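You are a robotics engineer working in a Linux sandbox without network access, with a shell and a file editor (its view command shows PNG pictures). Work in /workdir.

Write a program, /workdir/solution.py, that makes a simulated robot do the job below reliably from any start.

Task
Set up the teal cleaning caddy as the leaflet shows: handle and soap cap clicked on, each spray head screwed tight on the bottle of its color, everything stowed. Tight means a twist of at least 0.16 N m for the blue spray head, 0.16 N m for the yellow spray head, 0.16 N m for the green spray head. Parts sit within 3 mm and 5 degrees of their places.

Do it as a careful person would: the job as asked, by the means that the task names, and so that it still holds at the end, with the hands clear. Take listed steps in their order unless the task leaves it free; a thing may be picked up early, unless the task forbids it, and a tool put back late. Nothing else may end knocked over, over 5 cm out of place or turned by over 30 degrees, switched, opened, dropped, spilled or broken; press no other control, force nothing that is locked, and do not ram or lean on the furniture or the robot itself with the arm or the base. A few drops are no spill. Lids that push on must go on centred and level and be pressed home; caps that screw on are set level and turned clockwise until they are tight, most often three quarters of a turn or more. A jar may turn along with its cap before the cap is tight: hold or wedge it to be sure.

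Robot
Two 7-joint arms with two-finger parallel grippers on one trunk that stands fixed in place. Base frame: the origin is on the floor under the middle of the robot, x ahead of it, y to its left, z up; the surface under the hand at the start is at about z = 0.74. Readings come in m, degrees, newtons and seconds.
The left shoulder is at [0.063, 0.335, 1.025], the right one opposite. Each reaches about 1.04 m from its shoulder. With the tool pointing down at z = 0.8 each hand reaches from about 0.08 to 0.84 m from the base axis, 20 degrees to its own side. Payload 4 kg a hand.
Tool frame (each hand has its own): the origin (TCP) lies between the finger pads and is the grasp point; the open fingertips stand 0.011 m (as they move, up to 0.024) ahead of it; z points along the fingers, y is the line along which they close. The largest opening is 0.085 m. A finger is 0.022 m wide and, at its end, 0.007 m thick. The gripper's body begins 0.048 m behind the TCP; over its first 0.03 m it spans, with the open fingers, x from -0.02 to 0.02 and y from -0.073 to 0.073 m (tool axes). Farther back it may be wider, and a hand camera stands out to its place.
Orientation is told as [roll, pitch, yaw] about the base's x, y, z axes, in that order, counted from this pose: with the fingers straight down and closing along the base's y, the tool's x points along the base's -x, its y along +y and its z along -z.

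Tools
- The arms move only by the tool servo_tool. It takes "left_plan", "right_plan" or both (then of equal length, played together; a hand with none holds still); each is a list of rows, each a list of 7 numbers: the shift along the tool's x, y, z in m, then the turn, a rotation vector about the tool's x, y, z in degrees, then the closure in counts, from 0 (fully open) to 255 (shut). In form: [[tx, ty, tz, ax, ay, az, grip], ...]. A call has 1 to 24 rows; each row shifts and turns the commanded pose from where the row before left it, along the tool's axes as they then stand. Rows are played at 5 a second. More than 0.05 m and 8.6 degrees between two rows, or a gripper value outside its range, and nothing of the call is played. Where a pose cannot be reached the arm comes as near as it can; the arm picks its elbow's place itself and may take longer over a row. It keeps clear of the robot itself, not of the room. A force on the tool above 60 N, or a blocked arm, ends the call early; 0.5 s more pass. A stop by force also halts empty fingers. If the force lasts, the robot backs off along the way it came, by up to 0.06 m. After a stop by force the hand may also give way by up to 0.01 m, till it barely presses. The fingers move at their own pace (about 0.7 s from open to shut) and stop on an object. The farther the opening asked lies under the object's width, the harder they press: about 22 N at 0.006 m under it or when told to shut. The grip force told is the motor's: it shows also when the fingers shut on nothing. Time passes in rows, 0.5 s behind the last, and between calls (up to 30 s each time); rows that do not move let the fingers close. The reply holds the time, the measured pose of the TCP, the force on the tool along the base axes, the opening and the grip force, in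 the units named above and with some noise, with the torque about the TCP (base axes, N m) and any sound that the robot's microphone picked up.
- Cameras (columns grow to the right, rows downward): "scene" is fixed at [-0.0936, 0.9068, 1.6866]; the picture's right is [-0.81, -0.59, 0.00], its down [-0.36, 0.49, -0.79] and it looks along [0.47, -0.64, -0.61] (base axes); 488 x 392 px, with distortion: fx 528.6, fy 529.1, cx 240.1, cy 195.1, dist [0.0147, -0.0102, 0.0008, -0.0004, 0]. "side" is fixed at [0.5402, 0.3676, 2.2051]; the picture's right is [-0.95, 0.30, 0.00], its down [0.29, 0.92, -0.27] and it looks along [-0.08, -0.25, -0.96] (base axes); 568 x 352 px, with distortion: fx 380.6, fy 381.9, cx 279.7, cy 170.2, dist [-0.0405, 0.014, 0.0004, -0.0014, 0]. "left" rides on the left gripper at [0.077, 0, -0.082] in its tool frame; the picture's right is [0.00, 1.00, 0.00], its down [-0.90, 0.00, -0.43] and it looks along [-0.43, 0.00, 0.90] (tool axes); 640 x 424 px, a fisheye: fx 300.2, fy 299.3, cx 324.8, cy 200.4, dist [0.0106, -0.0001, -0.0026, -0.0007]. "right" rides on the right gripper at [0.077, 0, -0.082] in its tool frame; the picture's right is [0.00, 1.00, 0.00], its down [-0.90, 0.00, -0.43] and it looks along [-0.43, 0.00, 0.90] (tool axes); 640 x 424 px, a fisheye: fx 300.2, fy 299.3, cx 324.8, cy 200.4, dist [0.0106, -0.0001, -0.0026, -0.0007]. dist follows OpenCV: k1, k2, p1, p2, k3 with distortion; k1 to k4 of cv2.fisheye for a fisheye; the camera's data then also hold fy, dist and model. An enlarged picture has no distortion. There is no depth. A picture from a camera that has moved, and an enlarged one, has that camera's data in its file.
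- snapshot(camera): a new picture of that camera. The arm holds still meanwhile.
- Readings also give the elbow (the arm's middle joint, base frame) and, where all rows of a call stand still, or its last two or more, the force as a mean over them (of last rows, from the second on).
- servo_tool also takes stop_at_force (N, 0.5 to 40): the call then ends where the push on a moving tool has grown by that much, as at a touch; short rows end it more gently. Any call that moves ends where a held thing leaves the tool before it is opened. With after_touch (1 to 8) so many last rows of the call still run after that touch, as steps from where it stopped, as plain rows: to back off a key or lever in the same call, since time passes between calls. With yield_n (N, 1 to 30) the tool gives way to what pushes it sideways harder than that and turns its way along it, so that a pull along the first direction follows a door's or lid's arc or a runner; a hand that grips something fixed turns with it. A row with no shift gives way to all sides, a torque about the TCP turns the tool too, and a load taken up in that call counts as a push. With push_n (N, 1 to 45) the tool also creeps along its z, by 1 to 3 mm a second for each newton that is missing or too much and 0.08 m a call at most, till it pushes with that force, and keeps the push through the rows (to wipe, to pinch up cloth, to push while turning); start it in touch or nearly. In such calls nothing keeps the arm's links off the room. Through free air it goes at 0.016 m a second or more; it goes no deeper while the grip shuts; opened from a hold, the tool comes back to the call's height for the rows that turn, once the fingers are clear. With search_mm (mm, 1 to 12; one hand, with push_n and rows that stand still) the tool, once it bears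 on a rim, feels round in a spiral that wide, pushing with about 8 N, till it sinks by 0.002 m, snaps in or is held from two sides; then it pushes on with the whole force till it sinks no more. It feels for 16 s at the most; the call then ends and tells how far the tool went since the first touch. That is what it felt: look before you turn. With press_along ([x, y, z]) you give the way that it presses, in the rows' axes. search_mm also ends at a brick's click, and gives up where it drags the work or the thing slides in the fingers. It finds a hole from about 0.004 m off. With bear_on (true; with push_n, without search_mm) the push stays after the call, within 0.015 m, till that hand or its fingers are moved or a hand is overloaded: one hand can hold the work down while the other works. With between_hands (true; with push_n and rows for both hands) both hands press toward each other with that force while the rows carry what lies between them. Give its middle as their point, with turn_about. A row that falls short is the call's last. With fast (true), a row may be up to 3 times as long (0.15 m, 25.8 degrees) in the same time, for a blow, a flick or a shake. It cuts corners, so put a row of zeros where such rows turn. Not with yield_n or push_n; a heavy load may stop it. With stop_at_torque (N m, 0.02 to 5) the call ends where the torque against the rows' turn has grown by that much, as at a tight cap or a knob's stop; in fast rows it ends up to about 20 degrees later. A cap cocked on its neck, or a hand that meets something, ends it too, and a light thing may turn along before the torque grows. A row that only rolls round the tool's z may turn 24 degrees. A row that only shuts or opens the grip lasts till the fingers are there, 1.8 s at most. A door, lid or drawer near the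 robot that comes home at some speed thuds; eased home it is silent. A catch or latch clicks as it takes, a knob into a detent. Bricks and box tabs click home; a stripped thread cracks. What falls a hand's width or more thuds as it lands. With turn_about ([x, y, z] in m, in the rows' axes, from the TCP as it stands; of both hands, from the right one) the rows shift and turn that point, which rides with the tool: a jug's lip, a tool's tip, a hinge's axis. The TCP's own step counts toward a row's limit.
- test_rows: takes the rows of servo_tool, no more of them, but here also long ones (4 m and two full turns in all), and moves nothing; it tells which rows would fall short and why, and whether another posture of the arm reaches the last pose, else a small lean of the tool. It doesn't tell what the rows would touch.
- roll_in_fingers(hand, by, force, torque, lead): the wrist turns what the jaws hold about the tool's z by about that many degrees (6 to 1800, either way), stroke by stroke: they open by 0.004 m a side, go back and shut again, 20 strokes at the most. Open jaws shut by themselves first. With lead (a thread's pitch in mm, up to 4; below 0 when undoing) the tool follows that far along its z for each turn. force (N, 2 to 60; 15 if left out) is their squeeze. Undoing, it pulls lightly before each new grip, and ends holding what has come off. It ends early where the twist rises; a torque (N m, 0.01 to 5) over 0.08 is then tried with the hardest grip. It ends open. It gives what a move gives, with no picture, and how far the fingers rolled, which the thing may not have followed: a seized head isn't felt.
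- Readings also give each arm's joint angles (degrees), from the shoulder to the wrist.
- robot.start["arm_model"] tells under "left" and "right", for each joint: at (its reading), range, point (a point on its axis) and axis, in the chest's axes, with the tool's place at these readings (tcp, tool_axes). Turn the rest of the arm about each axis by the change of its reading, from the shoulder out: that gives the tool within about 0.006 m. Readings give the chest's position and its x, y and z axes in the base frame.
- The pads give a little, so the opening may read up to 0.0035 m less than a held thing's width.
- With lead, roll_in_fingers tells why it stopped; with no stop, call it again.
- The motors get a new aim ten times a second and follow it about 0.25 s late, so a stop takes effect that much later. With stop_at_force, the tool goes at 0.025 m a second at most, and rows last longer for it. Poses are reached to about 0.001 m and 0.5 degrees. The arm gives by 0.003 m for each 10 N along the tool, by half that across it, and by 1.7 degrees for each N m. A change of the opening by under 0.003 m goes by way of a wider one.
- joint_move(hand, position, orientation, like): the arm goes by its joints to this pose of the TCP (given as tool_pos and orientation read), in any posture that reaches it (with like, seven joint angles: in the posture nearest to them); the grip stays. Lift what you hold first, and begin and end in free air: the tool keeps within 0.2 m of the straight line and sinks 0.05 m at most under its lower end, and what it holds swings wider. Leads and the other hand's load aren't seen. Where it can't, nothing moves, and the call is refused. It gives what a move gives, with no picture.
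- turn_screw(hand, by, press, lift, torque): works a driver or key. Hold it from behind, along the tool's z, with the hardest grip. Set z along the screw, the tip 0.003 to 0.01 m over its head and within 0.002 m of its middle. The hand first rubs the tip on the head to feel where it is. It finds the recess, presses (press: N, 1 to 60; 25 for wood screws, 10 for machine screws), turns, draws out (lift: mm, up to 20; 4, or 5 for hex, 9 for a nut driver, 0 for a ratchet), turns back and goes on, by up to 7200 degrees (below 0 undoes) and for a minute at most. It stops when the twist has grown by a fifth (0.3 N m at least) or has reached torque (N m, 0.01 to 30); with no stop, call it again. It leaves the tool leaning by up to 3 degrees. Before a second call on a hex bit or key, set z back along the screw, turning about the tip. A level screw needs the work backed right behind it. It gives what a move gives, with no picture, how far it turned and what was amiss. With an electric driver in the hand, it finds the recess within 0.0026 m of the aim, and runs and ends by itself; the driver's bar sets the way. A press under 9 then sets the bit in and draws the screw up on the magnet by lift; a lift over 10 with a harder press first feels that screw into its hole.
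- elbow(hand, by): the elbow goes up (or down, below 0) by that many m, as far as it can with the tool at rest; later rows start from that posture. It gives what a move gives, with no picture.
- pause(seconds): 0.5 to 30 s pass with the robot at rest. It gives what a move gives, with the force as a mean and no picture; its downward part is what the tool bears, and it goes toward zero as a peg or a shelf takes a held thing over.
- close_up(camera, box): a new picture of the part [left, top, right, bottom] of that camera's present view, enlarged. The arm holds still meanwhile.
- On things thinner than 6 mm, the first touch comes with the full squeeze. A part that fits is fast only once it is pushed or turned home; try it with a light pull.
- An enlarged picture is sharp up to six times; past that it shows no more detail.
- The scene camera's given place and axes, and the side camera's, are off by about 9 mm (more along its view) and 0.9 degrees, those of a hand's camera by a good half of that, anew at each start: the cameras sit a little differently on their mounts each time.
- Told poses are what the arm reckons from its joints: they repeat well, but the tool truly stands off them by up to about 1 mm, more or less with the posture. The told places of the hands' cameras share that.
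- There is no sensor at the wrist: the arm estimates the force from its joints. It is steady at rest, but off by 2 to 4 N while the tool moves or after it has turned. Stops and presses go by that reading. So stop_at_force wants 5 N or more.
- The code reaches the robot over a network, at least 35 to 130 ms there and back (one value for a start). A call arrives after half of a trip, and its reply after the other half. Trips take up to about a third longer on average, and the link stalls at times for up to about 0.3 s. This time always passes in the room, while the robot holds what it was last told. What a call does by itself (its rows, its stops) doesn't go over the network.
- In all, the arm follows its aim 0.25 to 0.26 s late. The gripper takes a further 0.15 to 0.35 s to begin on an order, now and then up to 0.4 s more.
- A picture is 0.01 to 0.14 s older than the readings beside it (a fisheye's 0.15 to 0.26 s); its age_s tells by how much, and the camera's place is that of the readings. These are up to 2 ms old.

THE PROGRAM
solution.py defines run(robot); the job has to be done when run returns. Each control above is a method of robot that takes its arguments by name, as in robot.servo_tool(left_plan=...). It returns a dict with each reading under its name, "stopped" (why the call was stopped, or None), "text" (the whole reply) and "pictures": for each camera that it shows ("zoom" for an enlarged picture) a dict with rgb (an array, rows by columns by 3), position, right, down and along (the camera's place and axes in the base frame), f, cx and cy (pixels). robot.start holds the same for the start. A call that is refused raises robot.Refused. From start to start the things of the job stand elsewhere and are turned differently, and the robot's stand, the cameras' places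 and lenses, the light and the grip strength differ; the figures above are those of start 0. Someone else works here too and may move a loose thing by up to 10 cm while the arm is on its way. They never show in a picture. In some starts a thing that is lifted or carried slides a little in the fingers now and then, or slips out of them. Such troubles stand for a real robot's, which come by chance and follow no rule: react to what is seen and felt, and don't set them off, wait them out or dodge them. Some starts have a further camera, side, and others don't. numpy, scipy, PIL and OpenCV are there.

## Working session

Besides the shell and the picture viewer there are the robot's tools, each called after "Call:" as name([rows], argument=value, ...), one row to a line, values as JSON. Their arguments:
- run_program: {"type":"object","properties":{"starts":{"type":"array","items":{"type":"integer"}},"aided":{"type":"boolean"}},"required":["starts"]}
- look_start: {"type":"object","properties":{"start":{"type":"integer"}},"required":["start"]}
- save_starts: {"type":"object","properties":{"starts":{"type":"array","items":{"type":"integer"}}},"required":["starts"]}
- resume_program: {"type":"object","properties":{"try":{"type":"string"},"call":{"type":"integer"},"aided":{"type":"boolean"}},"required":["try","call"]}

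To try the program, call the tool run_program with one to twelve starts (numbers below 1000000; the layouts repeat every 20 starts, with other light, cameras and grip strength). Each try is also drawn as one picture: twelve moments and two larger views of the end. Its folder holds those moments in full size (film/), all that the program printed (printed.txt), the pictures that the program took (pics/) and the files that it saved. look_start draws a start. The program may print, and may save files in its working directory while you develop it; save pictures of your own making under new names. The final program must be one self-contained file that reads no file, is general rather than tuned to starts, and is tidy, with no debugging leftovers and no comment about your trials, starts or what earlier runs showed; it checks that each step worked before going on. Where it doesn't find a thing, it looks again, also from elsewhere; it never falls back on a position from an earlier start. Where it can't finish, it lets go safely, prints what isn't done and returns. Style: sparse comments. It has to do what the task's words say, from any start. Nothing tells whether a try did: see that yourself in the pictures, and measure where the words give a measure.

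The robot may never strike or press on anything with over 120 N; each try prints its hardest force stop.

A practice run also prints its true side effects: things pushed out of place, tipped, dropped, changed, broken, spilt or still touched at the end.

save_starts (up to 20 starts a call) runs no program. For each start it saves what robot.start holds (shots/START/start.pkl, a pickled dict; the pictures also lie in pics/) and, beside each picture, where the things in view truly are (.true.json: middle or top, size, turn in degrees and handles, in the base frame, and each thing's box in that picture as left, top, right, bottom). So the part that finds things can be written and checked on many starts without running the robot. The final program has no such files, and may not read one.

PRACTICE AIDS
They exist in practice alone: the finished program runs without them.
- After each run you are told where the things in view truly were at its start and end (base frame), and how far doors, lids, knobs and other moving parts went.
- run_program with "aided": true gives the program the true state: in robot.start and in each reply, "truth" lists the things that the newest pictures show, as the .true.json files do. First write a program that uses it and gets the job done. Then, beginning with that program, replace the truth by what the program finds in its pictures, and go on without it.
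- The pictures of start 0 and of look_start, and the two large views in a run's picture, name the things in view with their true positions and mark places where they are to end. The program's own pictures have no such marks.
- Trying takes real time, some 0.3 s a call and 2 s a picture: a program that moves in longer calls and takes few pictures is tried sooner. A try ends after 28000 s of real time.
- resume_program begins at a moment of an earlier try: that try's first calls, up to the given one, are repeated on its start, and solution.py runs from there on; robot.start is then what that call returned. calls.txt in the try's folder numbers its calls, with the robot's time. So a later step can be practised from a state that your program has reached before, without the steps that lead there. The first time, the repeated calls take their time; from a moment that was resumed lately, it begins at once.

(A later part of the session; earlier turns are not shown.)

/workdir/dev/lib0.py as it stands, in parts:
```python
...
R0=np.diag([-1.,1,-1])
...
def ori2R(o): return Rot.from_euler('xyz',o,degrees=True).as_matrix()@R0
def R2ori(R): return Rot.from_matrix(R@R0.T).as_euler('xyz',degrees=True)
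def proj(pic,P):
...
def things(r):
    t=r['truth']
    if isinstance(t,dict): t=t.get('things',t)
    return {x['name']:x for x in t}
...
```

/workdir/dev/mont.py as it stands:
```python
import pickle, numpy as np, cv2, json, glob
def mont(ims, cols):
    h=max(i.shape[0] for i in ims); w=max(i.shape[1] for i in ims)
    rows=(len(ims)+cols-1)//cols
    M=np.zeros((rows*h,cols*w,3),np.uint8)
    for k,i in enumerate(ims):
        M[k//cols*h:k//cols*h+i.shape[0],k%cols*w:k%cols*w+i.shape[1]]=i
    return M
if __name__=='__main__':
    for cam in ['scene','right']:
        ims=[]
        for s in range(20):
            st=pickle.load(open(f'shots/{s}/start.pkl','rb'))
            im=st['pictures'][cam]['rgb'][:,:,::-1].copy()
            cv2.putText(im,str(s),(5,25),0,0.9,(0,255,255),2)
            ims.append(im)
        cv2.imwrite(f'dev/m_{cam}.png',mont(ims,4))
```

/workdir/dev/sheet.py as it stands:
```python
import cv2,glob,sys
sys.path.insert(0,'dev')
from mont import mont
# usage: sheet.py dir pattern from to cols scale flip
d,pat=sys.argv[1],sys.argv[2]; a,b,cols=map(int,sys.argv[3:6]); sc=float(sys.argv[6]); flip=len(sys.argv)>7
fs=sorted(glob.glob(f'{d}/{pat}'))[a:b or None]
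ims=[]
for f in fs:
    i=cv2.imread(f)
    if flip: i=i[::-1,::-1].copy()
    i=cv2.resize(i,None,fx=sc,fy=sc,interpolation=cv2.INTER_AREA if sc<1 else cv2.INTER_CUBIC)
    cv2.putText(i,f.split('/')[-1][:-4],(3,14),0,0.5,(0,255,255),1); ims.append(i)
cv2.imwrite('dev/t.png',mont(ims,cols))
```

View /workdir/dev/t.png

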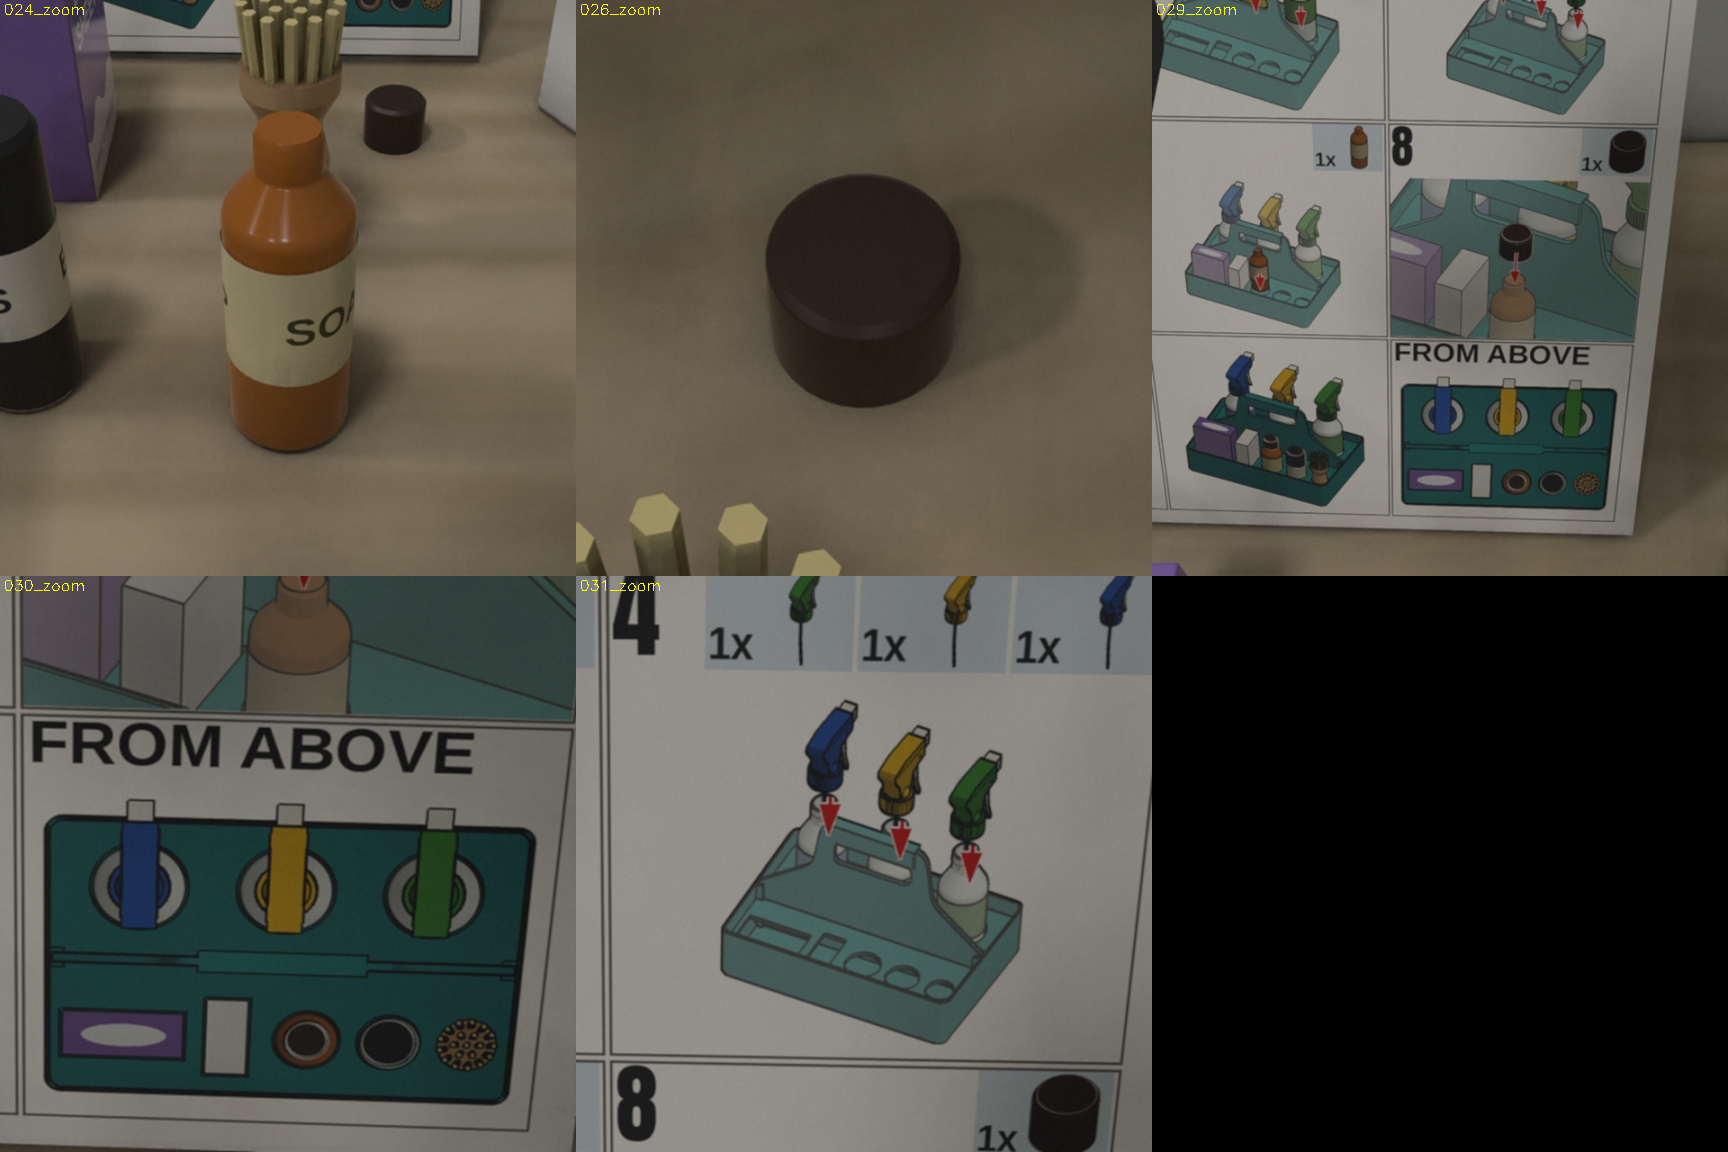

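Call:
run_program(starts=[2], aided=true)

```text
start 2: the program ran to its end; ended at 50 s after 25 calls; force stops 0; side effects: none; picture: runs/005_start2/film.png
truly, at the start (base frame, m): cleaning caddy middle [0.511, -0.035, 0.77], turned -90.0 degrees; blue spray bottle middle [0.33, 0.271, 0.808], turned 7.0 degrees; yellow spray bottle middle [0.767, 0.262, 0.808], turned 96.0 degrees; green spray bottle middle [0.464, 0.182, 0.808], turned -6.0 degrees; dryer sheet box middle [0.552, -0.235, 0.79], turned -82.0 degrees; eraser pad middle [0.389, -0.074, 0.787], turned -171.0 degrees; soap bottle middle [0.352, 0.077, 0.791], turned -145.0 degrees; trash bag roll middle [0.648, -0.482, 0.787], turned -64.0 degrees; scrub brush middle [0.642, -0.159, 0.789], turned 141.0 degrees; caddy handle middle [0.648, -0.384, 0.826], turned 18.0 degrees; blue spray head middle [0.415, 0.299, 0.84], turned -90.0 degrees; yellow spray head middle [0.5, 0.299, 0.84], turned -90.0 degrees; green spray head middle [0.585, 0.3, 0.84], turned -90.0 degrees; soap cap middle [0.347, -0.164, 0.75], turned 115.0 degrees; drying stand middle [0.5, 0.286, 0.8], turned -90.0 degrees
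truly, at the end (base frame, m): cleaning caddy middle [0.511, -0.035, 0.77], turned -90.0 degrees; blue spray bottle middle [0.33, 0.271, 0.808], turned 7.0 degrees; yellow spray bottle middle [0.767, 0.262, 0.808], turned 96.0 degrees; green spray bottle middle [0.464, 0.182, 0.808], turned -6.0 degrees; dryer sheet box middle [0.552, -0.235, 0.79], turned -82.0 degrees; eraser pad middle [0.389, -0.074, 0.787], turned -171.0 degrees; soap bottle middle [0.352, 0.077, 0.791], turned -145.0 degrees; trash bag roll middle [0.648, -0.482, 0.787], turned -64.0 degrees; scrub brush middle [0.642, -0.159, 0.789], turned 141.0 degrees; caddy handle middle [0.648, -0.384, 0.826], turned 18.0 degrees; blue spray head middle [0.415, 0.299, 0.84], turned -90.0 degrees; yellow spray head middle [0.5, 0.299, 0.84], turned -90.0 degrees; green spray head middle [0.585, 0.3, 0.84], turned -90.0 degrees; soap cap middle [0.347, -0.164, 0.75], turned 115.0 degrees; slotted holder middle [0.647, -0.383, 0.758], turned -72.0 degrees; leaflet middle [0.785, -0.035, 0.873], turned -90.0 degrees
: [{'name': 'cleaning caddy', 'centre': [0.511, -0.035, 0.77], 'size': [0.27, 0.18, 0.06], 'yaw': -90.0, 'tilt': 0, 'foot_top_z': [0.74, 0.8]}, {'name': 'blue spray bottle', 'centre': [0.33, 0.271, 0.808], 'size': [0.052, 0.052, 0.136], 'yaw': 7.0, 'tilt': 0, 'foot_top_z': [0.74, 0.876]}, {'name': 'yellow spray bottle', 'centre': [0.767, 0.262, 0.808], 'size': [0.052, 0.052, 0.136], 'yaw': 96.0, 'tilt': 0, 'foot_top_z': [0.74, 0.876]}, {'name': 'green spray bottle', 'centre': [0.464, 0.182, 0.808], 'size': [0.052, 0.052, 0.136], 'yaw': -6.0, 'tilt': 0, 'foot_top_z': [0.74, 0.876]}, {'name': 'dryer sheet box', 'centre': [0.552, -0.235, 0.79], 'size': [0.07, 0.03, 0.1], 'yaw': -82.0, 'tilt': 0, 'foot_top_z':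 [0.74, 0.84]}, {'name': 'eraser pad', 'centre': [0.389, -0.074, 0.787], 'size': [0.024, 0.05, 0.095], 'yaw': -171.0, 'tilt': 0, 'foot_top_z': [0.74, 0.835]}, {'name': 'soap bottle', 'centre': [0.352, 0.077, 0.791], 'size': [0.036, 0.036, 0.102], 'yaw': -145.0, 'tilt': 0, 'foot_top_z': [0.74, 0.842]}, {'name': 'trash bag roll', 'centre': [0.648, -0.482, 0.787], 'size': [0.034, 0.034, 0.095], 'yaw': -64.0, 'tilt': 0, 'foot_top_z': [0.74, 0.835]}, {'name': 'scrub brush', 'centre': [0.642, -0.159, 0.789], 'size': [0.035, 0.035, 0.098], 'yaw': 141.0, 'tilt': 0, 'foot_top_z': [0.74, 0.838]}, {'name': 'caddy handle', 'centre': [0.648, -0.384, 0.826], 'size': [0.262, 0.014, 0.161], 'yaw': 18.0, 'tilt': 1, 'foot_top_z': [0.746, 0.907]}, {'name': 'blue spray head', 'centre': [0.415, 0.299, 0.84], 'size': [0.08, 0.034, 0.161], 'yaw': -90.0, 'tilt': 0, 'foot_top_z': [0.76, 0.921]}, {'name': 'yellow spray head', 'centre': [0.5, 0.299, 0.84], 'size': [0.08, 0.034, 0.161], 'yaw': -90.0, 'tilt': 0, 'foot_top_z': [0.76, 0.921]}, {'name': 'green spray head', 'centre': [0.585, 0.3, 0.84], 'size': [0.08, 0.034, 0.161], 'yaw': -90.0, 'tilt': 0, 'foot_top_z': [0.76, 0.921]}, {'name': 'soap cap', 'centre': [0.347, -0.164, 0.75], 'size': [0.026, 0.026, 0.02], 'yaw': 115.0, 'tilt': 0, 'foot_top_z': [0.74, 0.76]}, {'name': 'drying stand', 'centre': [0.5, 0.286, 0.8], 'size': [0.09, 0.25, 0.12], 'yaw': -90.0, 'tilt': 0, 'foot_top_z': [0.74, 0.86]}], 'pictures': {}}
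right hand would fall short: row 1 (row 1: joint 6, 7 at its end (1 is at the shoulder); short by 0.001 m and 5.0 degrees; another posture of the arm reaches the last pose)
every row is in reach
3.40347957611084
4.041170358657837
5.997122287750244
10.008772134780884
5.711477756500244
9.499444961547852
11.82323169708252
```

```bash
cd /workdir; cut -c1-420 runs/005_start2/printed.txt | head -24; ls runs/005_start2; python3 dev/sheet.py runs/005_start2/pics '*zoom.png' 0 6 3 0.8
```

```text
2.3184146881103516 ['stopped', 'text', 'time_s', 'left_tool_pos', 'left_orientation', 'left_contact_force', 'left_ft_torque', 'left_grip_width', 'left_grasp_force', 'left_joint angles', 'left_elbow', 'right_tool_pos', 'right_orientation', 'right_contact_force', 'right_ft_torque', 'right_grip_width', 'right_grasp_force', 'right_joint angles', 'right_elbow', "left joints allow a turn about the tool's z of", 'chest posi
time_s: 2.5
left_tool_pos: [0.4274, 0.4897, 1.1158]
left_orientation: [-0.3, -0.2, 0.0]
left_contact_force: [-0.4, -1.4, 0.5]
left_ft_torque: [0.35, -0.11, -0.03]
left_grip_width: 0.0853
left_grasp_force: 0.0
left_joint angles: [-71.0, 29.1, -79.6, 78.7, 28.4, 94.7, 175.5]
left_elbow: [0.115, 0.522, 1.395]
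right_tool_pos: [0.3607, -0.1062, 1.1532]
right_orientation: [0.0, 0.0, 0.0]
right_contact_force: [0.6, 0.0, -0.6]
right_ft_torque: [0.0, 0.05, -0.02]
right_grip_width: 0.0853
right_grasp_force: 0.1
right_joint angles: [32.9, 8.5, -4.4, 77.6, 0.6, 93.9, 142.8]
right_elbow: [0.1149, -0.3009, 1.441]
left joints allow a turn about the tool's z of: [20.0, -360.0]
chest position: [-0.0001, -0.0003, 1.0248]
chest axes: [[1.0, 0.0001, 0.0], [-0.0001, 1.0, 0.0001], [0.0, -0.0001, 1.0]]
0.6071531772613525 {'stopped': None, 'text': 'right hand would fall short: row 1 (row 1: joint 6 at its end (1 is at the shoulder); short by 0.361 m and 0.0 degrees; no clear posture reaches the last pose from here)', 'right hand would fall short': 'row 1 (row 1: joint 6 at its end (1 is at the shoulder); short by 0.361 m and 0.0 degrees; no clear posture reaches the last pose from here)', 'truth': [{'name': 'cleanin
right hand would fall short: row 1 (row 1: joint 6, 7 at its end (1 is at the shoulder); short by 0.001 m and 5.0 degrees; another posture of the arm reaches the last pose)
every row is in reach
calls.txt
film
film.png
pics
printed.txt
solution.py
views.pkl
```

View /workdir/dev/t.png

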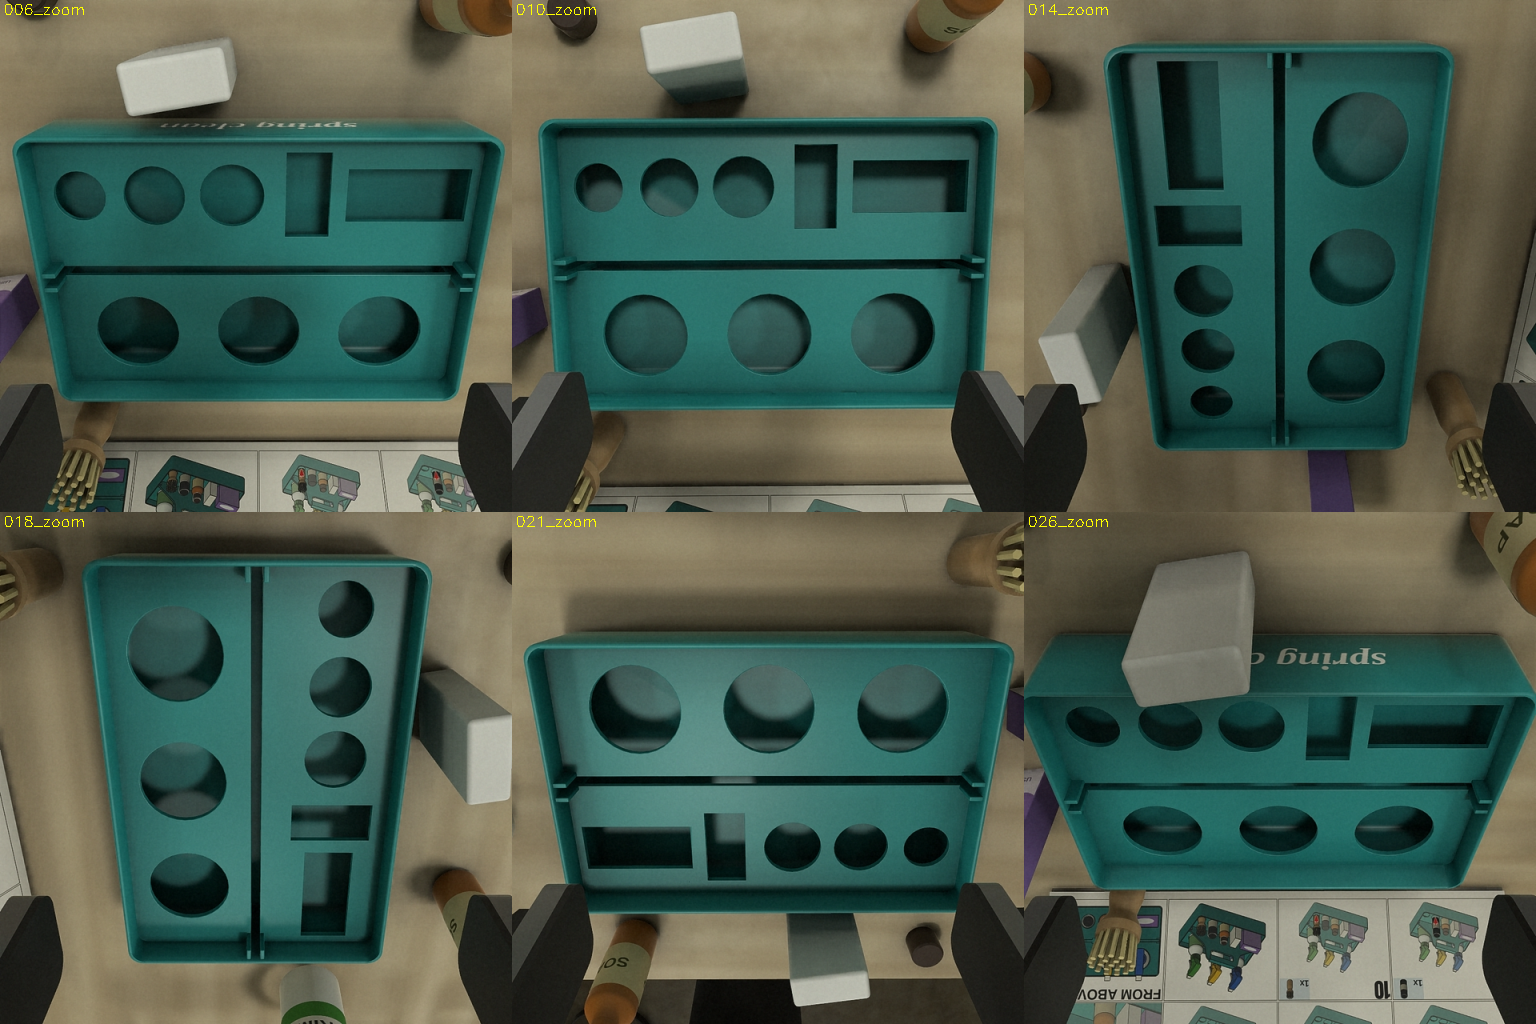

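```bash
cd /workdir; cat > dev/rect.py <<'EOF'
import sys; sys.path.insert(0,'dev')
from lib0 import *
V=pickle.load(open('runs/005_start2/views.pkl','rb'))
print(V[0][1].keys())
def rect(pic,c,yaw,z,s=4):
    xs,ys=np.meshgrid(np.arange(-145*s,145*s)/s/1000,np.arange(100*s,-100*s,-1)/s/1000)
    a=np.radians(yaw); P=np.stack([c[0]+xs*np.cos(a)-ys*np.sin(a),c[1]+xs*np.sin(a)+ys*np.cos(a),xs*0+z],-1)
    u=proj(pic,P.reshape(-1,3)).reshape(xs.shape+(2,)).astype(np.float32)
    im=cv2.remap(pic['rgb'][:,:,::-1],u[...,0],u[...,1],cv2.INTER_CUBIC)
    im=np.clip(im*1.6,0,255).astype(np.uint8)
    for x in range(-140,141,10):
        for y in range(-90,91,10): cv2.circle(im,((x+145)*s,(100-y)*s),2 if x%50==0 and y%50==0 else 1,(0,0,255),-1)
    return im
cv2.imwrite('dev/t.png',rect(V[1][0],(0.511,-0.035),-90,0.78))
EOF
python3 dev/rect.py
```

```text
dict_keys(['stopped', 'text', 'time_s', 'left_tool_pos', 'left_orientation', 'left_contact_force', 'left_mean force', 'left_ft_torque', 'left_grip_width', 'left_grasp_force', 'left_joint angles', 'left_elbow', 'right_tool_pos', 'right_orientation', 'right_contact_force', 'right_mean force', 'right_ft_torque', 'right_grip_width', 'right_grasp_force', 'right_joint angles', 'right_elbow', 'chest position', 'chest axes', 'truth', 'pictures'])
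```

View /workdir/dev/t.png

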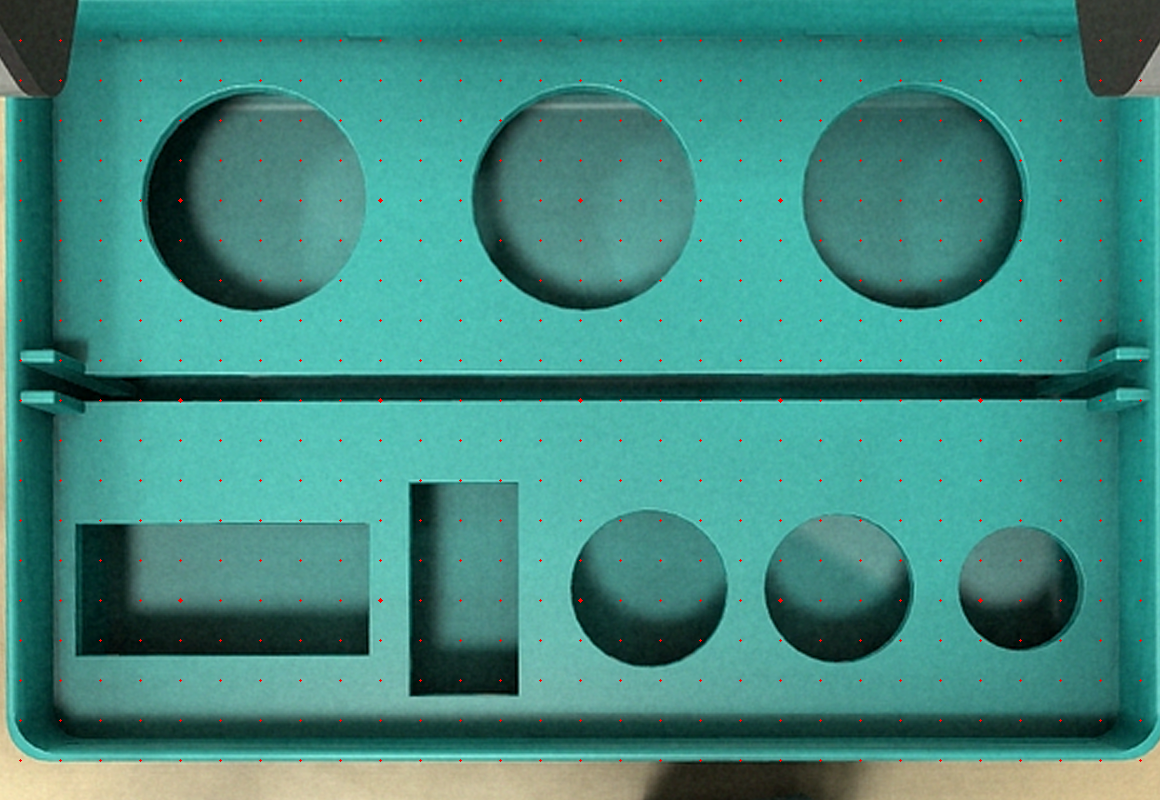

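```bash
cd /workdir; cat > dev/geo.py <<'EOF'
import sys; sys.path.insert(0,'dev')
from lib0 import *
from scipy.optimize import least_squares
V=[v[0] for v in pickle.load(open('runs/005_start2/views.pkl','rb'))]
def fix(pic,d):
    A=np.array([pic['right'],pic['down'],pic['along']]); q=dict(pic)
    q['position']=pic['position']+d[:3]@A; A=Rot.from_rotvec(d[3:]).as_matrix()@A
    q['right'],q['down'],q['along']=A; return q
g0=dict(zd=40,bx=82.5,by=47,br=28,sl=3.3,dx=-90.5,dy=-50.5,dw=36.5,dh=16.5,ex=-30,ey=-50.5,ew=13.5,eh=26.5,sx=16.5,sy=-50,sr=19.5,rx=63.5,ry=-50,rr=18.5,ux=109,uy=-50,ur=15.5)
def model(g):
    P=[];N=[]
    def circ(x,y,r):
        a=np.linspace(0,2*np.pi,60,endpoint=False); n=np.stack([np.cos(a),np.sin(a)],1); P.append([x,y]+r*n); N.append(-n)
    def box(x,y,w,h,sides=(0,1,2,3),m=15):
        t=np.linspace(-0.88,0.88,m)
        for k,(nx,ny) in enumerate([(0,1),(0,-1),(1,0),(-1,0)]):
            if k in sides:
                P.append(np.stack([x+w*(nx+abs(ny)*t),y+h*(ny+abs(nx)*t)],1)); N.append(np.tile([-nx,-ny],(m,1)))
    for s in(-1,0,1): circ(s*g['bx'],g['by'],g['br'])
    circ(g['sx'],g['sy'],g['sr']);circ(g['rx'],g['ry'],g['rr']);circ(g['ux'],g['uy'],g['ur'])
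    box(g['dx'],g['dy'],g['dw'],g['dh']);box(g['ex'],g['ey'],g['ew'],g['eh']);box(0,0,130,g['sl'],(0,1),60)
    P=np.concatenate(P)/1000;N=np.concatenate(N)
    return np.c_[P,np.full(len(P),g['zd']/1000)],np.c_[N,np.zeros(len(P))]
keys=list(g0)
def unpack(x):
    g=dict(zip(keys,x[9:])); P,N=model(g); R=Rot.from_euler('z',x[8]).as_matrix()
    return P@R.T+[x[6],x[7],0.74],N@R.T
x=np.r_[np.zeros(6),0.511,-0.035,-np.pi/2,[g0[k] for k in keys]]
L=[cv2.GaussianBlur(np.log(v['rgb'].astype(np.float32)+12),(0,0),0.8) for v in V]
for it,k in enumerate([14,10,6,4,3,2,2]):
    P,N=unpack(x); obs=[]
    for v,l in zip(V,L):
        q=fix(v,x[:6]); u=proj(q,P); T=np.cross(N,[0,0,1]); t=proj(q,P+T*1e-3)-u; t/=np.linalg.norm(t,axis=1)[:,None]
        n=np.stack([t[:,1],-t[:,0]],1); n*=np.sign(np.sum(n*(proj(q,P+N*1e-3)-u),1))[:,None]
        d=q['position']-P; d/=np.linalg.norm(d,axis=1)[:,None]
        ok=(np.sum(d*N,1)<0.03)&(u>8).all(1)&(u<632).all(1)
        s=np.arange(-k-1,k+1.01,0.5); g=(u[:,None]+n[:,None]*s[None,:,None]).astype(np.float32)
        pr=cv2.remap(l,g[...,0],g[...,1],cv2.INTER_CUBIC).mean(2); pr=np.exp(pr); dv=-(pr[:,2:]-pr[:,:-2]); j=dv[:,1:-1].argmax(1)+1; r=np.arange(len(j))
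        a,b,c=dv[r,j-1],dv[r,j],dv[r,j+1]; off=s[j+1]+0.5*np.clip(0.5*(a-c)/(a-2*b+c-1e-9),-1,1)
        ok&=b>2
        obs.append((ok,(u+n*off[:,None])[ok],n[ok]))
    def res(y):
        z=y if it>1 else np.r_[y[:10],x[10:]]
        P,N=unpack(z)
        return np.concatenate([np.sum((proj(fix(v,z[:6]),P[ok])-u)*n,1) for v,(ok,u,n) in zip(V,obs)]+[z[:3]/0.02,z[3:6]/0.03,(y[10:]-x[10:])*1e-3])
    o=least_squares(res,x,loss='cauchy',f_scale=max(0.4,k/5),x_scale=np.r_[[1e-3]*9,[1]*len(keys)]); x=o.x
    print(k,len(o.fun),np.median(abs(o.fun)).round(2),(x[:3]*1000).round(1),np.degrees(x[3:6]).round(2),x[6:8].round(4),np.degrees(x[8]).round(2))
print({k:round(float(v),2) for k,v in zip(keys,x[9:])})
i=0
for ok,u,n in obs:
    r=o.fun[i:i+len(u)]; i+=len(u); m=abs(r)<1.5; print(len(u),np.median(abs(r)).round(2),np.linalg.lstsq(n[m],r[m])[0].round(2))
pickle.dump(x,open('dev/geo2.pkl','wb'))
EOF
python3 dev/geo.py
```

```text
14 2107 0.38 [-1.8 -2.8  0.7] [-0.11 -0.35 -0.12] [ 0.5108 -0.0358] -90.06
10 2111 0.36 [-2.5 -3.1  0.8] [-0.05 -0.47  0.03] [ 0.5108 -0.0357] -89.89
6 2110 0.22 [-2.4 -3.2 11.4] [-0.06 -0.47  0.2 ] [ 0.5108 -0.0358] -89.65
4 2096 0.21 [-2.4 -3.2 10.9] [-0.06 -0.48  0.21] [ 0.5108 -0.0358] -89.63
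3 2097 0.21 [-2.5 -3.2 10. ] [-0.06 -0.48  0.21] [ 0.5108 -0.0358] -89.63
2 2097 0.2 [-2.5 -3.2  9. ] [-0.06 -0.49  0.21] [ 0.5108 -0.0358] -89.63
2 2096 0.2 [-2.5 -3.2  9. ] [-0.06 -0.49  0.21] [ 0.5108 -0.0358] -89.63
{'zd': 39.32, 'bx': 80.5, 'by': 46.15, 'br': 27.53, 'sl': 3.41, 'dx': -88.32, 'dy': -49.16, 'dw': 36.04, 'dh': 16.35, 'ex': -29.44, 'ey': -49.19, 'ew': 13.46, 'eh': 26.21, 'sx': 15.78, 'sy': -49.19, 'sr': 19.24, 'rx': 61.96, 'ry': -49.19, 'rr': 18.27, 'ux': 106.18, 'uy': -49.16, 'ur': 15.35}
292 0.8 [-1.54 -0.05]
241 0.1 [-0.14 -0.03]
351 0.13 [ 0.09 -0.02]
342 0.18 [0.21 0.11]
271 0.2 [-0.21  0.02]
279 0.72 [ 1.25 -0.19]
293 0.25 [-0.41 -0.04]
```

```bash
cd /workdir
cat > dev/lib1.py <<'EOF'
def Rz(a): return Rot.from_euler('z',a,degrees=True).as_matrix()
def wrap(a): return (a+180)%360-180
def mk(yaw,pitch=0): return Rz(yaw)@ori2R([0,-pitch,0])
def split(R):
    z=R[:,2]; ax=np.cross([0,0,-1],z); s=np.linalg.norm(ax)
    t=ax/s*np.arctan2(s,-z[2]) if s>1e-9 else np.zeros(3)
    F=Rot.from_rotvec(-t).as_matrix()@R
    return t,np.degrees(np.arctan2(-F[0,1],F[1,1]))
class Hand:
    def __init__(s,robot,name):
        s.robot,s.name=robot,name; s.grip=0; s.sh=np.array([0.06,0.33 if name=='left' else -0.33,1.025]); s.read(robot.start)
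        if s.width<0.08: s.grip=255
    def read(s,r):
        n=s.name; s.r=r; s.p=np.array(r[n+'_tool_pos']); s.R=ori2R(r[n+'_orientation']); s.width=r[n+'_grip_width']; s.q=r[n+'_joint angles']
        return r
    def show(s,tag=''):
        r,n=s.r,s.name
        extra={k:v for k,v in r.items() if not k.startswith(('left','right','chest')) and k not in('text','truth','pictures','time_s') and v is not None}
        print(tag,n[0],r[n+'_tool_pos'],r[n+'_orientation'],'F',r.get(n+'_mean force',r[n+'_contact_force']),'T',r[n+'_ft_torque'],'w',s.width,r[n+'_grasp_force'],'q7',s.q[6],extra)
    def rows(s,rows,**k):
        for i in range(0,len(rows),24):
            r=s.read(s.robot.servo_tool(**{s.name+'_plan':[[float(v) for v in x[:6]]+[int(x[6])] for x in rows[i:i+24]]},**k))
            if r['stopped']: break
        return r
    def psi(s,p,R):
        w=p-0.31*R[:,2]-s.sh; phi=np.degrees(np.arctan2(w[1],w[0])); return phi+180+wrap(split(R)[1]-phi-180)
    def go(s,p,R=None,step=0.04,dyaw=None,**k):
        p=np.array(p,float); R=s.R if R is None else R
        t0,y0=split(s.R); t1,y1=split(R)
        dy=dyaw if dyaw is not None else wrap(y1-y0) if abs(wrap(y1-y0))<15 else s.psi(p,R)-s.psi(s.p,s.R)
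        n=int(max(1,np.ceil(np.linalg.norm(p-s.p)/step),np.ceil((abs(dy)+np.degrees(np.linalg.norm(t1-t0)))/8)))
        rows=[];pp,RR=s.p,s.R
        for i in range(1,n+1):
            f=i/n; p1=s.p+(p-s.p)*f; R1=Rot.from_rotvec(t0+(t1-t0)*f).as_matrix()@Rz(y0+dy*f)@R0
            rows.append([*(RR.T@(p1-pp)),*Rot.from_matrix(RR.T@R1).as_rotvec(degrees=True),s.grip]); pp,RR=p1,R1
        if not k: rows+=[[0]*6+[s.grip]]*2
        return s.rows(rows,**k)
    def jaw(s,w):
        s.grip=int(np.clip(255*(1-w/0.085),0,255)); return s.rows([[0]*6+[s.grip]]*2)
    def jump(s,p,R): return s.read(s.robot.joint_move(hand=s.name,position=list(map(float,p)),orientation=R2ori(R).tolist()))
    def pause(s,t=0.5): return s.read(s.robot.pause(seconds=t))
def tru(robot,names,cam='side'):
    T=things(robot.snapshot(camera=cam))
    for n in names:
        t=T.get(n); print('   ',n,t and (t['centre'],t['yaw'],t['tilt'],t['foot_top_z'],{k:v for k,v in t.items() if k not in('name','centre','yaw','tilt','foot_top_z','size','box')}))
    return T
EOF
cat > dev/e1.py <<'EOF'
def run(robot):
    T=things(robot.start)
    P=lambda n: np.array(T[n]['centre'])
    L,Rr=Hand(robot,'left'),Hand(robot,'right')
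    L.go([0.3,0.48,1.15],mk(150)); L.show()
    h=Rr
    c=P('cleaning caddy'); cy=T['cleaning caddy']['yaw']
    hp=P('caddy handle'); hy=T['caddy handle']['yaw']
    R=mk(hy+180)
    h.go([hp[0],hp[1],1.0],R); h.show('above')
    h.rows([[0]*7]*3); h.show('still')
    for w in (0.07,0.05,0.03,0.01,0,0.04): h.jaw(w); print(h.grip,h.width)
    h.go([hp[0],hp[1],0.908],R); h.show('down')
    h.jaw(0); h.show('grip')
    h.go([hp[0],hp[1],1.06],R); h.show('lift')
    tru(robot,['caddy handle'])
    R=mk(cy)
    h.go([c[0],c[1],1.06],R); h.show('over')
    h.go([c[0],c[1],0.975],R); h.show('over')
    T2=tru(robot,['caddy handle','cleaning caddy'])
    robot.close_up(camera='right',box=[225,100,425,300])
    h.go([c[0],c[1],0.89],R,step=0.005,stop_at_force=8); h.show('touch')
    tru(robot,['caddy handle','cleaning caddy'])
    for f in (10,20,30,40):
        h.rows([[0]*6+[255]]*5,push_n=f); h.show('push%d'%f)
        print([l for l in h.r['text'].split('\n') if not l.startswith(('left','right','chest'))])
    tru(robot,['caddy handle','cleaning caddy'])
    h.jaw(0.04); h.show('open'); h.go([c[0],c[1],1.05],R); h.show('up')
    tru(robot,['caddy handle','cleaning caddy'])
EOF
cat dev/lib0.py dev/lib1.py dev/e1.py > solution.py
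```

```text
(no output)
```

Call:
run_program(starts=[2], aided=true)

```text
start 2: the program ran to its end; ended at 44 s after 27 calls; force stops 0; side effects: none; picture: runs/006_start2/film.png
truly, at the start (base frame, m): cleaning caddy middle [0.511, -0.035, 0.77], turned -90.0 degrees; blue spray bottle middle [0.33, 0.271, 0.808], turned 7.0 degrees; yellow spray bottle middle [0.767, 0.262, 0.808], turned 96.0 degrees; green spray bottle middle [0.464, 0.182, 0.808], turned -6.0 degrees; dryer sheet box middle [0.552, -0.235, 0.79], turned -82.0 degrees; eraser pad middle [0.389, -0.074, 0.787], turned -171.0 degrees; soap bottle middle [0.352, 0.077, 0.791], turned -145.0 degrees; trash bag roll middle [0.648, -0.482, 0.787], turned -64.0 degrees; scrub brush middle [0.642, -0.159, 0.789], turned 141.0 degrees; caddy handle middle [0.648, -0.384, 0.826], turned 18.0 degrees; blue spray head middle [0.415, 0.299, 0.84], turned -90.0 degrees; yellow spray head middle [0.5, 0.299, 0.84], turned -90.0 degrees; green spray head middle [0.585, 0.3, 0.84], turned -90.0 degrees; soap cap middle [0.347, -0.164, 0.75], turned 115.0 degrees; drying stand middle [0.5, 0.286, 0.8], turned -90.0 degrees
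truly, at the end (base frame, m): cleaning caddy middle [0.513, -0.035, 0.77], turned -90.0 degrees; blue spray bottle middle [0.33, 0.271, 0.808], turned 7.0 degrees; yellow spray bottle middle [0.767, 0.262, 0.808], turned 96.0 degrees; green spray bottle middle [0.464, 0.182, 0.808], turned -6.0 degrees; dryer sheet box middle [0.552, -0.235, 0.79], turned -82.0 degrees; eraser pad middle [0.389, -0.074, 0.787], turned -171.0 degrees; soap bottle middle [0.352, 0.077, 0.791], turned -145.0 degrees; trash bag roll middle [0.648, -0.482, 0.787], turned -64.0 degrees; scrub brush middle [0.642, -0.159, 0.789], turned 141.0 degrees; caddy handle middle [0.513, -0.035, 0.825], turned 90.0 degrees; blue spray head middle [0.415, 0.299, 0.84], turned -90.0 degrees; yellow spray head middle [0.5, 0.299, 0.84], turned -90.0 degrees; green spray head middle [0.585, 0.3, 0.84], turned -90.0 degrees; soap cap middle [0.347, -0.164, 0.75], turned 115.0 degrees; leaflet middle [0.785, -0.035, 0.873], turned -90.0 degrees; drying stand middle [0.5, 0.286, 0.8], turned -90.0 degrees
down r [0.6475, -0.3842, 0.908] [0.2, -0.3, -161.9] F [4.29, -2.01, -2.65] T [0.76, 0.51, 0.21] w 0.04 0.0 q7 37.7 {}
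grip r [0.6475, -0.3841, 0.9082] [0.1, -0.3, -162.0] F [4.49, -1.73, -2.19] T [0.82, 0.55, 0.19] w 0.014 40.8 q7 37.7 {}
lift r [0.6473, -0.3839, 1.0603] [0.2, 0.1, -162.0] F [2.42, -0.28, -0.98] T [0.44, 0.24, 0.26] w 0.014 40.6 q7 33.7 {}
    caddy handle ([0.648, -0.384, 0.979], 18.0, 1, [0.897, 1.06], {})
over r [0.5113, -0.0346, 1.06] [0.1, 0.0, -90.2] F [1.48, 0.25, -2.02] T [0.27, 0.05, 0.17] w 0.014 40.9 q7 62.2 {}
over r [0.5111, -0.0348, 0.976] [0.1, 0.0, -89.7] F [1.59, -1.16, -3.18] T [0.62, 0.14, 0.24] w 0.014 40.8 q7 63.1 {}
    caddy handle ([0.511, -0.035, 0.894], 90.0, 0, [0.813, 0.975], {})
    cleaning caddy ([0.511, -0.035, 0.77], -90.0, 0, [0.74, 0.8], {})
touch r [0.5114, -0.0347, 0.906] [0.2, -0.2, -90.2] F [0.6, 1.4, 0.7] T [-0.26, 0.06, 0.0] w 0.014 40.9 q7 63.6 {'stopped': "stopped in row 17 (right hand): the force on the tool changed by as much as was asked; the commanded pose now lies on the row's line, as far along as the tool got", 'heard': 'snap', 'stopped in row 17 (right hand)': "the force on the tool changed by as much as was asked; the commanded pose now lies on the row's line, as far along as the tool got"}
    caddy handle ([0.512, -0.035, 0.825], 90.0, 0, [0.744, 0.905], {})
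    cleaning caddy ([0.512, -0.035, 0.77], -90.0, 0, [0.74, 0.8], {})
push10 r [0.5117, -0.0347, 0.906] [0.0, -0.1, -90.3] F [-1.45, 0.28, 7.61] T [-0.48, -0.01, -0.07] w 0.014 41.0 q7 63.7 {}
['time_s: 35.6']
push20 r [0.5118, -0.0347, 0.906] [0.0, -0.1, -90.3] F [-3.8, -1.47, 17.13] T [-0.54, 0.13, -0.07] w 0.014 40.6 q7 63.7 {}
['time_s: 37.2']
push30 r [0.5118, -0.0344, 0.9061] [0.0, 0.0, -90.3] F [-6.29, -3.06, 27.06] T [-0.65, 0.21, -0.06] w 0.014 40.5 q7 63.7 {}
['time_s: 38.8']
push40 r [0.512, -0.0343, 0.906] [0.2, 0.3, -90.3] F [-8.16, -4.99, 36.69] T [-0.55, 0.19, -0.07] w 0.014 40.5 q7 63.8 {}
['time_s: 40.3']
    caddy handle ([0.512, -0.035, 0.825], 90.0, 0, [0.744, 0.905], {})
    cleaning caddy ([0.512, -0.035, 0.77], -90.0, 0, [0.74, 0.8], {})
open r [0.5129, -0.0346, 0.9058] [0.0, 0.3, -90.3] F [0.45, 0.65, 1.64] T [-0.2, 0.03, -0.03] w 0.0403 0.2 q7 63.8 {}
up r [0.5099, -0.0346, 1.0264] [0.1, -0.1, -89.9] F [-0.94, 0.43, 0.51] T [-0.16, -0.14, -0.12] w 0.0403 0.1 q7 61.7 {}
    caddy handle ([0.513, -0.035, 0.825], 90.0, 0, [0.744, 0.905], {})
    cleaning caddy ([0.513, -0.035, 0.77], -90.0, 0, [0.74, 0.8], {})
```

```bash
cd /workdir; head -12 runs/006_start2/printed.txt | cut -c1-200; tail -6 runs/006_start2/calls.txt; cat > dev/e1.py <<'EOF'
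def run(robot):
    L,Rr=Hand(robot,'left'),Hand(robot,'right')
    h=Rr; h.grip=255
    h.show('resumed')
    h.pause(1); h.show('p')
    h.jaw(0.04); h.show('open')
    h.pause(1); h.show('p')
    h.rows([[0,0,-0.01,0,0,0,h.grip]]+[[0]*6+[h.grip]]*3); h.show('up10')
    h.rows([[0,0,-0.04,0,0,0,h.grip]]*3+[[0]*6+[h.grip]]*2); h.show('up120')
    h.pause(1); h.show('p')
    h.go([0.3,-0.48,1.15],mk(180)); h.show()
    T=tru(robot,['cleaning caddy'])
    P=lambda n: np.array(T[n]['centre'])
    c=P('cleaning caddy'); cy=T['cleaning caddy']['yaw']
    W=lambda x,y,z: np.r_[c[:2],0]+Rz(cy)@[x,y,z]
    h=L; R=mk(180)
    for n,x in (('blue',-0.082),('yellow',0),('green',0.082)):
        b=P(n+' spray bottle'); R=mk(180,-12 if n=='yellow' else 0)
        h.grip=100; h.go([b[0],b[1],1.06],R); h.go(np.array([b[0],b[1],0.868])-0.012*R[:,2],R); h.show('at')
        h.jaw(0); h.show('grip'); h.go(h.p+[0,0,0.19],R); h.show('lift')
        o=-0.012*R[:,2]
        h.go(W(x,0.047,1.058)+o,R); h.go(W(x,0.047,0.925)+o,R); h.pause(1); h.show('over')
        tru(robot,[n+' spray bottle'])
        h.go(W(x,0.047,0.86)+o,R,step=0.005,stop_at_force=8); h.show('in')
        h.jaw(0.05); h.go(h.p+[0,0,0.18],R); h.show('up')
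        tru(robot,[n+' spray bottle','cleaning caddy'])
EOF
cat dev/lib0.py dev/lib1.py dev/e1.py > solution.py
```

```text
 l [0.3001, 0.4801, 1.1501] [0.2, 0.1, 150.1] F [2.19, -4.57, 2.03] T [0.47, 0.16, -0.22] w 0.0853 0.0 q7 62.8 {}
above r [0.6479, -0.384, 0.9993] [-0.2, 0.1, -161.9] F [2.68, -1.2, 0.55] T [0.5, 0.15, 0.24] w 0.0853 0.1 q7 35.9 {}
still r [0.6477, -0.3839, 0.9994] [-0.2, 0.1, -161.9] F [2.21, -1.19, 0.79] T [0.52, 0.12, 0.22] w 0.0853 0.0 q7 36.0 {}
44 0.0705
105 0.0499
165 0.0299
225 0.0099
255 0.0
135 0.04
down r [0.6475, -0.3842, 0.908] [0.2, -0.3, -161.9] F [4.29, -2.01, -2.65] T [0.76, 0.51, 0.21] w 0.04 0.0 q7 37.7 {}
grip r [0.6475, -0.3841, 0.9082] [0.1, -0.3, -162.0] F [4.49, -1.73, -2.19] T [0.82, 0.55, 0.19] w 0.014 40.8 q7 37.7 {}
lift r [0.6473, -0.3839, 1.0603] [0.2, 0.1, -162.0] F [2.42, -0.28, -0.98] T [0.44, 0.24, 0.26] w 0.014 40.6 q7 33.7 {}
22 38.8 s servo_tool
23 40.3 s servo_tool
24 40.4 s snapshot
25 42.3 s servo_tool
26 44.1 s servo_tool
27 44.3 s snapshot
```

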